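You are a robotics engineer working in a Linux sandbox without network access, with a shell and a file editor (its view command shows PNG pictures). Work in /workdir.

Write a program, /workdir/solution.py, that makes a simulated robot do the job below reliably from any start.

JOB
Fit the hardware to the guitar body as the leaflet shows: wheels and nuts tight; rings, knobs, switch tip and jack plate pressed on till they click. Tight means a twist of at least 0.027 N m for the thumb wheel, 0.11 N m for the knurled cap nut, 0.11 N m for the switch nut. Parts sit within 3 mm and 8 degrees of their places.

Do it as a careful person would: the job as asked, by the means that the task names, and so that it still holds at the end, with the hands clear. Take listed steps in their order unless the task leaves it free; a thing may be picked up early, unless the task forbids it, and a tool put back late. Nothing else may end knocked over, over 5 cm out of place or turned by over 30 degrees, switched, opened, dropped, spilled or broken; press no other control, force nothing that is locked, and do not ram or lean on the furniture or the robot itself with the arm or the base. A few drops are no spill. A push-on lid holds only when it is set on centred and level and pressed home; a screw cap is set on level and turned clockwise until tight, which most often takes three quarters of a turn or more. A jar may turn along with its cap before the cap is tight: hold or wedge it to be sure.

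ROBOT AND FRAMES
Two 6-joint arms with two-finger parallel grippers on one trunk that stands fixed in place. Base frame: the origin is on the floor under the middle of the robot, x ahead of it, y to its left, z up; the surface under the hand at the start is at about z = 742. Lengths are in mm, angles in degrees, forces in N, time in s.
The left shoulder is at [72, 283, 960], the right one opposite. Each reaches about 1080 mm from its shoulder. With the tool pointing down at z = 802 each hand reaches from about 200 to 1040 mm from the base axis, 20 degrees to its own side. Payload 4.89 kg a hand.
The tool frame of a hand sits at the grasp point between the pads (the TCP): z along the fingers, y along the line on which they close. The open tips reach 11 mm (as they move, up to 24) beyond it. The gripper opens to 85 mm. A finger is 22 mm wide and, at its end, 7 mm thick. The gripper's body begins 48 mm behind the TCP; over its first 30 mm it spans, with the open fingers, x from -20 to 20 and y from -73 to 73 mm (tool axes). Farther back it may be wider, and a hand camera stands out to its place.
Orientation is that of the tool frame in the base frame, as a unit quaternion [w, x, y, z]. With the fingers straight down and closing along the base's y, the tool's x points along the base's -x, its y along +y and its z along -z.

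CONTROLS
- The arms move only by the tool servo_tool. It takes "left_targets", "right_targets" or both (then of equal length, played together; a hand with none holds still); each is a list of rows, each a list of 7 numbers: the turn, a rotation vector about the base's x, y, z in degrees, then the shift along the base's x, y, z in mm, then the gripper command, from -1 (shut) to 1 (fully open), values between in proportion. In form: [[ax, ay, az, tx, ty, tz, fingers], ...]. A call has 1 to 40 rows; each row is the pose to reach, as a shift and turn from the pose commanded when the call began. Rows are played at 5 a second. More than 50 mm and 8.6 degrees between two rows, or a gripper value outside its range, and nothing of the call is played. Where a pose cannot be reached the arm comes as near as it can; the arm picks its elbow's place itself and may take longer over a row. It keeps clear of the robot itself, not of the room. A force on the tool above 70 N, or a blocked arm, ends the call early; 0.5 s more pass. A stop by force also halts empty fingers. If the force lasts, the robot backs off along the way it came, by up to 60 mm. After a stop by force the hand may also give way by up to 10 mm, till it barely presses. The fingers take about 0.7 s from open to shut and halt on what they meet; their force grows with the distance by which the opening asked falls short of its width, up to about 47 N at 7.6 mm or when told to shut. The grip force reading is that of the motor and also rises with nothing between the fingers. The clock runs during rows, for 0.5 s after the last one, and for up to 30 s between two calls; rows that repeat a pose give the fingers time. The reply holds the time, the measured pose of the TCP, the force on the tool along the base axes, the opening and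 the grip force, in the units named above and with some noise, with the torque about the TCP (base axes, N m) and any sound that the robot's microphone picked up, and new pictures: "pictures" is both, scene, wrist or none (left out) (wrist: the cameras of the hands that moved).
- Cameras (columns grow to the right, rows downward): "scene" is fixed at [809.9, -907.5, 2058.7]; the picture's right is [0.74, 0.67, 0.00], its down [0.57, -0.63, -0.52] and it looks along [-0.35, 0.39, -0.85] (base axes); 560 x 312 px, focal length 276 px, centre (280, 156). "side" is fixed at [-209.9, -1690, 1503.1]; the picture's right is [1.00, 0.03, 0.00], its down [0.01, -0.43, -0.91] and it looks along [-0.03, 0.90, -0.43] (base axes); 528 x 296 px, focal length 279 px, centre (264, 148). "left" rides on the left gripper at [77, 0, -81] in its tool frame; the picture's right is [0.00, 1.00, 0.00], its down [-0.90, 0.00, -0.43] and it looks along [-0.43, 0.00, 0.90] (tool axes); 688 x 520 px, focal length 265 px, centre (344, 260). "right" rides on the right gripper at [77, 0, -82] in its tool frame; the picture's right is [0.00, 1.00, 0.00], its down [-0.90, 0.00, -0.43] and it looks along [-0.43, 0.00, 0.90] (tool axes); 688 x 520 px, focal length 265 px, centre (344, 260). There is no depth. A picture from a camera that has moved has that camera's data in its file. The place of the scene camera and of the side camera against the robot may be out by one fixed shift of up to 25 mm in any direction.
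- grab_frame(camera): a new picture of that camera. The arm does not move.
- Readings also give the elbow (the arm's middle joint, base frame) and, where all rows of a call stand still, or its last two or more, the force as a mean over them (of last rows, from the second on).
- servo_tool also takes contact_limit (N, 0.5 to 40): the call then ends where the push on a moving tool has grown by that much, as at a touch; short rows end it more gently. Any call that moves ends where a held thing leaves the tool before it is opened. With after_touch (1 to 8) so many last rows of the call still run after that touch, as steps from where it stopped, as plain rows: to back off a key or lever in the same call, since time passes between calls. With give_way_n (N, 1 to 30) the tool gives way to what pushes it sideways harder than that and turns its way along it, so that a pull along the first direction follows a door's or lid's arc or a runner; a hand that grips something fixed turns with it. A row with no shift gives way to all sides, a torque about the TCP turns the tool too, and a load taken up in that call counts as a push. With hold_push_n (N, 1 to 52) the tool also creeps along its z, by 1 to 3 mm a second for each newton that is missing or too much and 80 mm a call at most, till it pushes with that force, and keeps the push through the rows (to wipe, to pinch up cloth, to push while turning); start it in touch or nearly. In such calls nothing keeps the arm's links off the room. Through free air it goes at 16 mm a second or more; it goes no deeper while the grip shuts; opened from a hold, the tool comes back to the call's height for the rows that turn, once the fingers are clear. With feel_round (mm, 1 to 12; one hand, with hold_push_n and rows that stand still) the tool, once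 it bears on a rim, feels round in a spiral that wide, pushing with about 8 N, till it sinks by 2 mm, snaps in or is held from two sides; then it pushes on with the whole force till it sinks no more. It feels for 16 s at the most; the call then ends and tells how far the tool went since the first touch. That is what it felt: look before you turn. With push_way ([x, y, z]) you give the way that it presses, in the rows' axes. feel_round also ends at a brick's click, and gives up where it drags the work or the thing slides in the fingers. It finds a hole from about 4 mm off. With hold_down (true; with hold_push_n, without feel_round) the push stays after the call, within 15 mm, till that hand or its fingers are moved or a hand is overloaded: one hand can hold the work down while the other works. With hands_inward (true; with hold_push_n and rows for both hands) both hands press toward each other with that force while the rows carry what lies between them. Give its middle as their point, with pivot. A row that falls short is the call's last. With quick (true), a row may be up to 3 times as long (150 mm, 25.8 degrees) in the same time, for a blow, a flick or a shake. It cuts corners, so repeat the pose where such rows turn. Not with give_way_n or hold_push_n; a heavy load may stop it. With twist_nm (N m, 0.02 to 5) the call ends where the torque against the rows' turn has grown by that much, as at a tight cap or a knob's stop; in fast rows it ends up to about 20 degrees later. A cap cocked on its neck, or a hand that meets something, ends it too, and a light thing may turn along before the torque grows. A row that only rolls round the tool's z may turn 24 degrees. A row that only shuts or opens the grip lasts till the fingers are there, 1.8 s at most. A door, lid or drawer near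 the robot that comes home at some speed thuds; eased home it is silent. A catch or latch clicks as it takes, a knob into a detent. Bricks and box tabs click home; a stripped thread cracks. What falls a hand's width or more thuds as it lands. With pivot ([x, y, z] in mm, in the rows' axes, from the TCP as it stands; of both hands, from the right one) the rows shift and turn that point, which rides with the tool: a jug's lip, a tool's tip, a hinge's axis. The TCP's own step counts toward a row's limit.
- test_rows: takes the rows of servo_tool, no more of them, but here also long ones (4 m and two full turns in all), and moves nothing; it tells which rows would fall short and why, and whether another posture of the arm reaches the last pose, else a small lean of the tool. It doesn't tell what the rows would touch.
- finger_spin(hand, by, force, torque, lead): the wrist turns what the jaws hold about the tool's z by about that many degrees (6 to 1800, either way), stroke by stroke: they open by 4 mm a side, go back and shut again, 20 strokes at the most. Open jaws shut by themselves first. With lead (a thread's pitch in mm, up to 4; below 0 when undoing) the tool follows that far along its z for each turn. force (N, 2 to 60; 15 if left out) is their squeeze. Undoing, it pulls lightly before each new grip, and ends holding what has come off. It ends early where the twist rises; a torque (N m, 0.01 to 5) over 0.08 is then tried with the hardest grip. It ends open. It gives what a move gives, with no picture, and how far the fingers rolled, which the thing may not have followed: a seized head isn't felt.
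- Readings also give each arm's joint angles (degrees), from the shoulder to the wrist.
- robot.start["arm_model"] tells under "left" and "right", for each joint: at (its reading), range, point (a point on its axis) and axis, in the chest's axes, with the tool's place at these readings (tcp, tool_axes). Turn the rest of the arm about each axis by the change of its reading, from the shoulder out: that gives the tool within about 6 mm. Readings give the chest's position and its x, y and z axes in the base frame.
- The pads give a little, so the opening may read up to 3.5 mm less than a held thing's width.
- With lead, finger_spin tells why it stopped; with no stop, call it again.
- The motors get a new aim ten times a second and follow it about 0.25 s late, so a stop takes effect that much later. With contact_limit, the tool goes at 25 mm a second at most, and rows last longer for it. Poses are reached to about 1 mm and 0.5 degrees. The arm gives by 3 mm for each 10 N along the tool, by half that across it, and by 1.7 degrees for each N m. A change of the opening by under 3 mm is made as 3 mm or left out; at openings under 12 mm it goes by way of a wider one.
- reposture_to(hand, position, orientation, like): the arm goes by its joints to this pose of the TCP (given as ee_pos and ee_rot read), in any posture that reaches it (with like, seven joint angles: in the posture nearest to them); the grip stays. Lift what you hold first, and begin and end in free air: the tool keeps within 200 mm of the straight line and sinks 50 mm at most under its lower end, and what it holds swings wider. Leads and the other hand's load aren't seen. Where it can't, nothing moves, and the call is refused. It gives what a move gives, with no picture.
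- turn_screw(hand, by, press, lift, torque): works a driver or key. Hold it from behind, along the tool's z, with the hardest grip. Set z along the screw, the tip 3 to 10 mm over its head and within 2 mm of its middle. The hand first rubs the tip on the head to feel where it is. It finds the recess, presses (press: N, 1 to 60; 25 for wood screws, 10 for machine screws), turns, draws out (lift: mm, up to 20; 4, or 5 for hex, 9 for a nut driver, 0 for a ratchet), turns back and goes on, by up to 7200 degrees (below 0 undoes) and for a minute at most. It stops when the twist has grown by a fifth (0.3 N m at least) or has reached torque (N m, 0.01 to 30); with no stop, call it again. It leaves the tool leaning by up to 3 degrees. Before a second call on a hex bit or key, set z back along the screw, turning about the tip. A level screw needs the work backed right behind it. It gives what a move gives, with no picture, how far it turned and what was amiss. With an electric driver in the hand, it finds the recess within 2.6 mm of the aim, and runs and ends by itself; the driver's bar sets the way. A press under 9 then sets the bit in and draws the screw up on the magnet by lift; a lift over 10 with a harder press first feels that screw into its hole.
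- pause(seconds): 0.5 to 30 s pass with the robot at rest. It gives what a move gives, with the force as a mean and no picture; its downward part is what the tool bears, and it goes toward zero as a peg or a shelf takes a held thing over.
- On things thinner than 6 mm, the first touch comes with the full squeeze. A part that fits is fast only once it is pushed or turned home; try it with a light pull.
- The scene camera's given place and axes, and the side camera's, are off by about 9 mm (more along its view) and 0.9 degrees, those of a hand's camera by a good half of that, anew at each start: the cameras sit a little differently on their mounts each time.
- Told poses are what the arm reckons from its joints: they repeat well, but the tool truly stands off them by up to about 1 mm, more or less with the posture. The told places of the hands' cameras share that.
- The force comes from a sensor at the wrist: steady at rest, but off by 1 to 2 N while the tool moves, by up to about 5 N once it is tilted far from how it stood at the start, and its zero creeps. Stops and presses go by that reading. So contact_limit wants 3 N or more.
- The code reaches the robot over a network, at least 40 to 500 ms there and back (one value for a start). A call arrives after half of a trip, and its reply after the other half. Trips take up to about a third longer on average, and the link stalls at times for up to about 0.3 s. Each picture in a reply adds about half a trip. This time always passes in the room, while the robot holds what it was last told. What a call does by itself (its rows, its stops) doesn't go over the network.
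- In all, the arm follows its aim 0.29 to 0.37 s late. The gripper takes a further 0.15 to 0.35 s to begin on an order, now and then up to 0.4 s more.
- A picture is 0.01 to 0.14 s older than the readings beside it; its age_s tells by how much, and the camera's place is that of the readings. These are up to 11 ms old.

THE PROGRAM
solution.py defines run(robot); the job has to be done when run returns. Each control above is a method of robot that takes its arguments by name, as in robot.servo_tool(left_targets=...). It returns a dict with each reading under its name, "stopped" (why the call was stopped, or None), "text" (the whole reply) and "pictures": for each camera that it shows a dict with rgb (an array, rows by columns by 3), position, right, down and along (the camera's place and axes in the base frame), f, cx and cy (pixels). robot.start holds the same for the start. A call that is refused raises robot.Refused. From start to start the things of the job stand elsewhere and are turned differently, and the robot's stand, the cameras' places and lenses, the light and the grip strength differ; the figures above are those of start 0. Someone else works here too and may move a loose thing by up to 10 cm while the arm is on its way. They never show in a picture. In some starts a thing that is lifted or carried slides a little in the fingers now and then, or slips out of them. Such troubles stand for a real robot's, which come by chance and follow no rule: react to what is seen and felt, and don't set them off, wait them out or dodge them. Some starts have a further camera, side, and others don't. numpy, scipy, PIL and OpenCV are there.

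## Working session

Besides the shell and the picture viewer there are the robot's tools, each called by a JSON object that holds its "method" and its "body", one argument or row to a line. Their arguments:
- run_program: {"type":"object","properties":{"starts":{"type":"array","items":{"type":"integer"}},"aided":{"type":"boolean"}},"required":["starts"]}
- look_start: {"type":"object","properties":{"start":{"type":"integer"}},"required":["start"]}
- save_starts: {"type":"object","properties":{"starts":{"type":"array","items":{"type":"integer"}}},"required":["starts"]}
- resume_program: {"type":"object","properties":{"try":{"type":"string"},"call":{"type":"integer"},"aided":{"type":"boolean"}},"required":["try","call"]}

Start 0 reads:
time_s: 0.0
left_ee_pos: [568.7, 329.3, 1050.7]
left_ee_rot: [0.001, 0.001, 1.0, 0.0]
left_force: [0.0, 0.0, 0.0]
left_moment: [0.0, 0.0, 0.0]
left_gripper_width: 85.3
left_grip_force: 0.1
left_joint angles: [-5.0, 2.4, 0.0, 101.3, 103.7, 90.0, -5.0]
left_elbow: [77.9, 415.0, 1385.0]
right_ee_pos: [575.0, -233.0, 1012.7]
right_ee_rot: [0.0, 0.0, 1.0, 0.0]
right_force: [0.0, 0.0, 0.0]
right_moment: [0.0, 0.0, 0.0]
right_gripper_width: 85.3
right_grip_force: 0.0
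right_joint angles: [5.8, 8.1, 0.0, 100.6, 108.7, 90.0, 5.8]
right_elbow: [118.9, -407.1, 1380.9]
chest position: [0.1, -0.1, 959.8]
chest axes: [[1.0, -0.0002, 0.0], [0.0002, 1.0, 0.0], [0.0, 0.0, 1.0]]
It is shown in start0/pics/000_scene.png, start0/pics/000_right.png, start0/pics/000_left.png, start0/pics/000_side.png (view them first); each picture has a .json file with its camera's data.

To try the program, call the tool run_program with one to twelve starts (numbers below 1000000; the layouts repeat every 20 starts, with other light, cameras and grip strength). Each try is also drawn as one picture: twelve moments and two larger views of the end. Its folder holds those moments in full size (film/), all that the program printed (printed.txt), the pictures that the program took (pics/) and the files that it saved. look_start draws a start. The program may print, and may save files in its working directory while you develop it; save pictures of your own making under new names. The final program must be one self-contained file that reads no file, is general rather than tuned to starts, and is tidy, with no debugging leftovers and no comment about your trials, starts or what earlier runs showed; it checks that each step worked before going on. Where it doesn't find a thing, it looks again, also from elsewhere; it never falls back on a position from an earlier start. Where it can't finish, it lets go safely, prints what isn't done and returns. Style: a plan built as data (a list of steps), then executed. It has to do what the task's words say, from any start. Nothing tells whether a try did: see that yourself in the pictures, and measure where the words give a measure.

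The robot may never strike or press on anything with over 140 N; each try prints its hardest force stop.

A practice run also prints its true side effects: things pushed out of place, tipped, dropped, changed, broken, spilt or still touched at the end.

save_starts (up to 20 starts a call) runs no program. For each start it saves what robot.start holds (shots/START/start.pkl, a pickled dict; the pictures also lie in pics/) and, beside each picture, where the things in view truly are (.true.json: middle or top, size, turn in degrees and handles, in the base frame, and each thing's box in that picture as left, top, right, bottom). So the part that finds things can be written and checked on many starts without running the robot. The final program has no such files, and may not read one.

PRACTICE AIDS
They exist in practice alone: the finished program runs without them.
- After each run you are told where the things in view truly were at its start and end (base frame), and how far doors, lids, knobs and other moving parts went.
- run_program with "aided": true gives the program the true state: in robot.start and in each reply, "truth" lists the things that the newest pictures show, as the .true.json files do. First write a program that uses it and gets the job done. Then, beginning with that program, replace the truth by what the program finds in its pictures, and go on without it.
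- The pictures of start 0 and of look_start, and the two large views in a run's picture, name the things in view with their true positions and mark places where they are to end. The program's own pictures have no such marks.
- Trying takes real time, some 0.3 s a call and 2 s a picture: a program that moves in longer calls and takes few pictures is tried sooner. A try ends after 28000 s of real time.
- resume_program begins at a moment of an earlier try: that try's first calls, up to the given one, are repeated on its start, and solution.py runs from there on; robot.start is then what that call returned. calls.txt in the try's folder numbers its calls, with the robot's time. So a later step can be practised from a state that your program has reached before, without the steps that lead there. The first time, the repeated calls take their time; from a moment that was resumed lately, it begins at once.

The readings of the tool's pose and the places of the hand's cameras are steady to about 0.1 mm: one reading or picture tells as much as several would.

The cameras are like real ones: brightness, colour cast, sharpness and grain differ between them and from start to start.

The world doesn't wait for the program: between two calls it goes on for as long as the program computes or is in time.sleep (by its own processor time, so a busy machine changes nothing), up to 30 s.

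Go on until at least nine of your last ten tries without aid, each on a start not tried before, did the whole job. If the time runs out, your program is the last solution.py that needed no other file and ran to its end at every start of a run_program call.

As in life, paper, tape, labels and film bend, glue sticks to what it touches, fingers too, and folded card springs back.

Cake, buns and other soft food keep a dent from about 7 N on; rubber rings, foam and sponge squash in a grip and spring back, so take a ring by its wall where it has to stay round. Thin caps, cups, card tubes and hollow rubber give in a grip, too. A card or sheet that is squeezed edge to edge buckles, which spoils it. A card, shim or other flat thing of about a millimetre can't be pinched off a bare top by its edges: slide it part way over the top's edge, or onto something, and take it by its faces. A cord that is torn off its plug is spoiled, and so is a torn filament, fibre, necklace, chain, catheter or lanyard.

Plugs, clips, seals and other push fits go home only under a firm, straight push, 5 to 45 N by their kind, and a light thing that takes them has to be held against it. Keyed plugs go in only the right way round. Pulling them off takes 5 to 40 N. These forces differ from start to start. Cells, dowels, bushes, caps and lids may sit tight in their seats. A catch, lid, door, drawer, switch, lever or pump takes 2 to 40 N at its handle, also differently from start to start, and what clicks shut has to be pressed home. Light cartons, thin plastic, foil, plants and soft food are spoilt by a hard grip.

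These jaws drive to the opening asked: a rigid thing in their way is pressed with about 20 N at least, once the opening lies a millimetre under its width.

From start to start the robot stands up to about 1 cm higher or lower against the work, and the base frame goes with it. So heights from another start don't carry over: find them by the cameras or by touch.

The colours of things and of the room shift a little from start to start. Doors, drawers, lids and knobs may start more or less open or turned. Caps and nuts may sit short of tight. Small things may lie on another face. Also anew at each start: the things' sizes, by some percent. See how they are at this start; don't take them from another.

```bash
cd /workdir; ls -laR . | head -60; nproc; free -g; python3 -V; for f in start0/pics/*.json; do echo $f; cat $f; echo; done
```

```text
.:
total 16
drwxr-xr-x  4 agent agent 4096 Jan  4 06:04 .
drwxr-xr-x 22 root  root  4096 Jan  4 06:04 ..
drwxr-xr-x  2 agent agent 4096 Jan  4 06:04 pics
drwxr-xr-x  3 agent agent 4096 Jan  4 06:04 start0

./pics:
total 8
drwxr-xr-x 2 agent agent 4096 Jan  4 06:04 .
drwxr-xr-x 4 agent agent 4096 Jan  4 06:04 ..

./start0:
total 12
drwxr-xr-x 3 agent agent 4096 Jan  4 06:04 .
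drwxr-xr-x 4 agent agent 4096 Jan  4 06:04 ..
drwxr-xr-x 2 agent agent 4096 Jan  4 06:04 pics

./start0/pics:
total 1640
drwxr-xr-x 2 agent agent   4096 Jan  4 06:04 .
drwxr-xr-x 3 agent agent   4096 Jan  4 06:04 ..
-rw-r--r-- 1 agent agent    191 Jan  1  1970 000_left.json
-rw-r--r-- 1 agent agent 563535 Jan  1  1970 000_left.png
-rw-r--r-- 1 agent agent    187 Jan  1  1970 000_right.json
-rw-r--r-- 1 agent agent 514295 Jan  1  1970 000_right.png
-rw-r--r-- 1 agent agent    196 Jan  1  1970 000_scene.json
-rw-r--r-- 1 agent agent 304492 Jan  1  1970 000_scene.png
-rw-r--r-- 1 agent agent    197 Jan  1  1970 000_side.json
-rw-r--r-- 1 agent agent 263054 Jan  1  1970 000_side.png
2
               total        used        free      shared  buff/cache   available
Mem:               3           0           3           0           0           3
Swap:              0           0           0
Python 3.13.15
start0/pics/000_left.json
{"position": [491.5, 329.8, 1133.0], "right": [0.0009, 1.0, -0.0], "down": [0.9018, -0.0007, 0.4322], "along": [0.4322, -0.0004, -0.9018], "f": 265.3, "cx": 344.0, "cy": 260.0, "age_s": 0.04}
start0/pics/000_right.json
{"position": [496.6, -233.1, 1093.3], "right": [0.0, 1.0, 0.0001], "down": [0.9028, -0.0001, 0.43], "along": [0.43, 0.0001, -0.9028], "f": 265.3, "cx": 344.0, "cy": 260.0, "age_s": 0.023}
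start0/pics/000_scene.json
{"position": [809.9, -907.5, 2058.7], "right": [0.7386, 0.6741, 0.0], "down": [0.5746, -0.6297, -0.5228], "along": [-0.3524, 0.3862, -0.8525], "f": 275.9, "cx": 280.0, "cy": 156.0, "age_s": 0.017}
start0/pics/000_side.json
{"position": [-209.9, -1690.0, 1503.1], "right": [0.9994, 0.0336, 0.0], "down": [0.0143, -0.4252, -0.905], "along": [-0.0304, 0.9045, -0.4254], "f": 279.0, "cx": 264.0, "cy": 148.0, "age_s": 0.026}
```

View /workdir/start0/pics/000_scene.png

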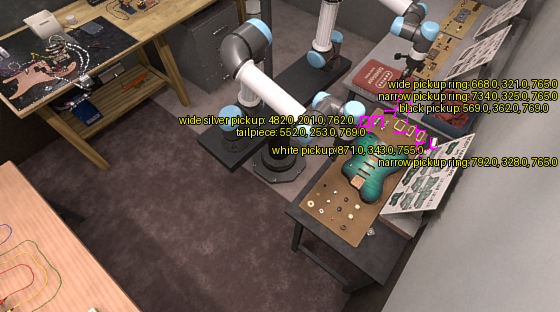

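View /workdir/start0/pics/000_right.png

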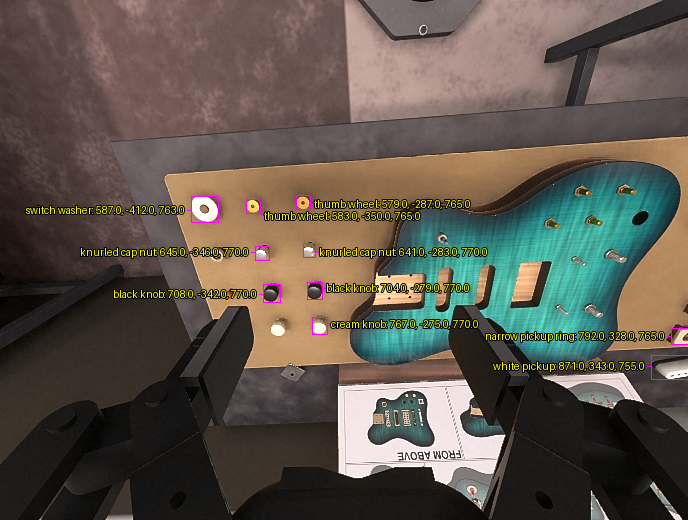

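View /workdir/start0/pics/000_left.png

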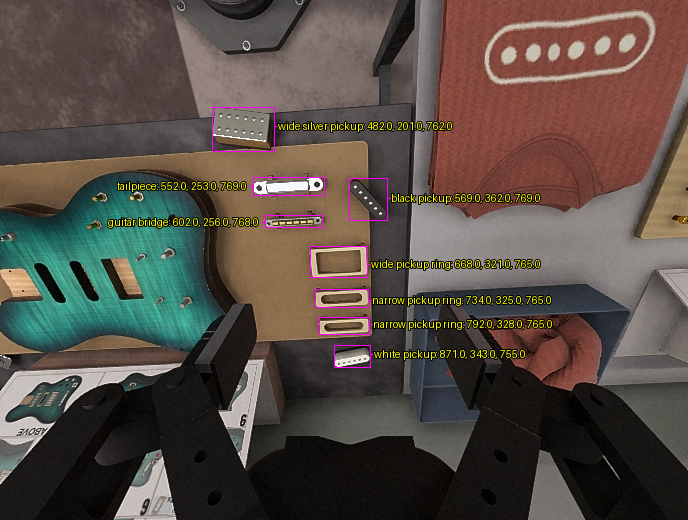

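View /workdir/start0/pics/000_side.png

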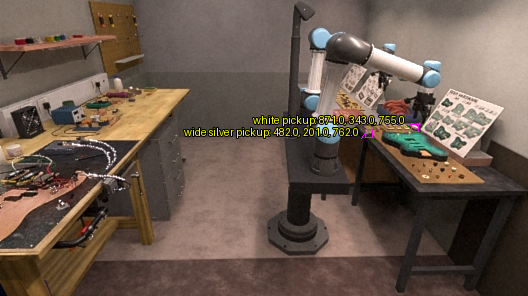

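{"method": "save_starts", "body": {
  "starts": [0,1,2,3,4,5,6,7,8,9,10,11,12,13,14,15,16,17,18,19]
}}

```text
shots/0: start.pkl, pics/000_scene.true.json, pics/000_right.true.json, pics/000_left.true.json, pics/000_side.true.json
shots/1: start.pkl, pics/000_scene.true.json, pics/000_right.true.json, pics/000_left.true.json, pics/000_side.true.json
shots/2: start.pkl, pics/000_scene.true.json, pics/000_right.true.json, pics/000_left.true.json, pics/000_side.true.json
shots/3: start.pkl, pics/000_scene.true.json, pics/000_right.true.json, pics/000_left.true.json, pics/000_side.true.json
shots/4: start.pkl, pics/000_scene.true.json, pics/000_right.true.json, pics/000_left.true.json, pics/000_side.true.json
shots/5: start.pkl, pics/000_scene.true.json, pics/000_right.true.json, pics/000_left.true.json, pics/000_side.true.json
shots/6: start.pkl, pics/000_scene.true.json, pics/000_right.true.json, pics/000_left.true.json, pics/000_side.true.json
shots/7: start.pkl, pics/000_scene.true.json, pics/000_right.true.json, pics/000_left.true.json, pics/000_side.true.json
shots/8: start.pkl, pics/000_scene.true.json, pics/000_right.true.json, pics/000_left.true.json, pics/000_side.true.json
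shots/9: start.pkl, pics/000_scene.true.json, pics/000_right.true.json, pics/000_left.true.json, pics/000_side.true.json
shots/10: start.pkl, pics/000_scene.true.json, pics/000_right.true.json, pics/000_left.true.json, pics/000_side.true.json
shots/11: start.pkl, pics/000_scene.true.json, pics/000_right.true.json, pics/000_left.true.json, pics/000_side.true.json
shots/12: start.pkl, pics/000_scene.true.json, pics/000_right.true.json, pics/000_left.true.json, pics/000_side.true.json
shots/13: start.pkl, pics/000_scene.true.json, pics/000_right.true.json, pics/000_left.true.json, pics/000_side.true.json
shots/14: start.pkl, pics/000_scene.true.json, pics/000_right.true.json, pics/000_left.true.json, pics/000_side.true.json
shots/15: start.pkl, pics/000_scene.true.json, pics/000_right.true.json, pics/000_left.true.json, pics/000_side.true.json
shots/16: start.pkl, pics/000_scene.true.json, pics/000_right.true.json, pics/000_left.true.json, pics/000_side.true.json
shots/17: start.pkl, pics/000_scene.true.json, pics/000_right.true.json, pics/000_left.true.json, pics/000_side.true.json
shots/18: start.pkl, pics/000_scene.true.json, pics/000_right.true.json, pics/000_left.true.json, pics/000_side.true.json
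shots/19: start.pkl, pics/000_scene.true.json, pics/000_right.true.json, pics/000_left.true.json, pics/000_side.true.json
```

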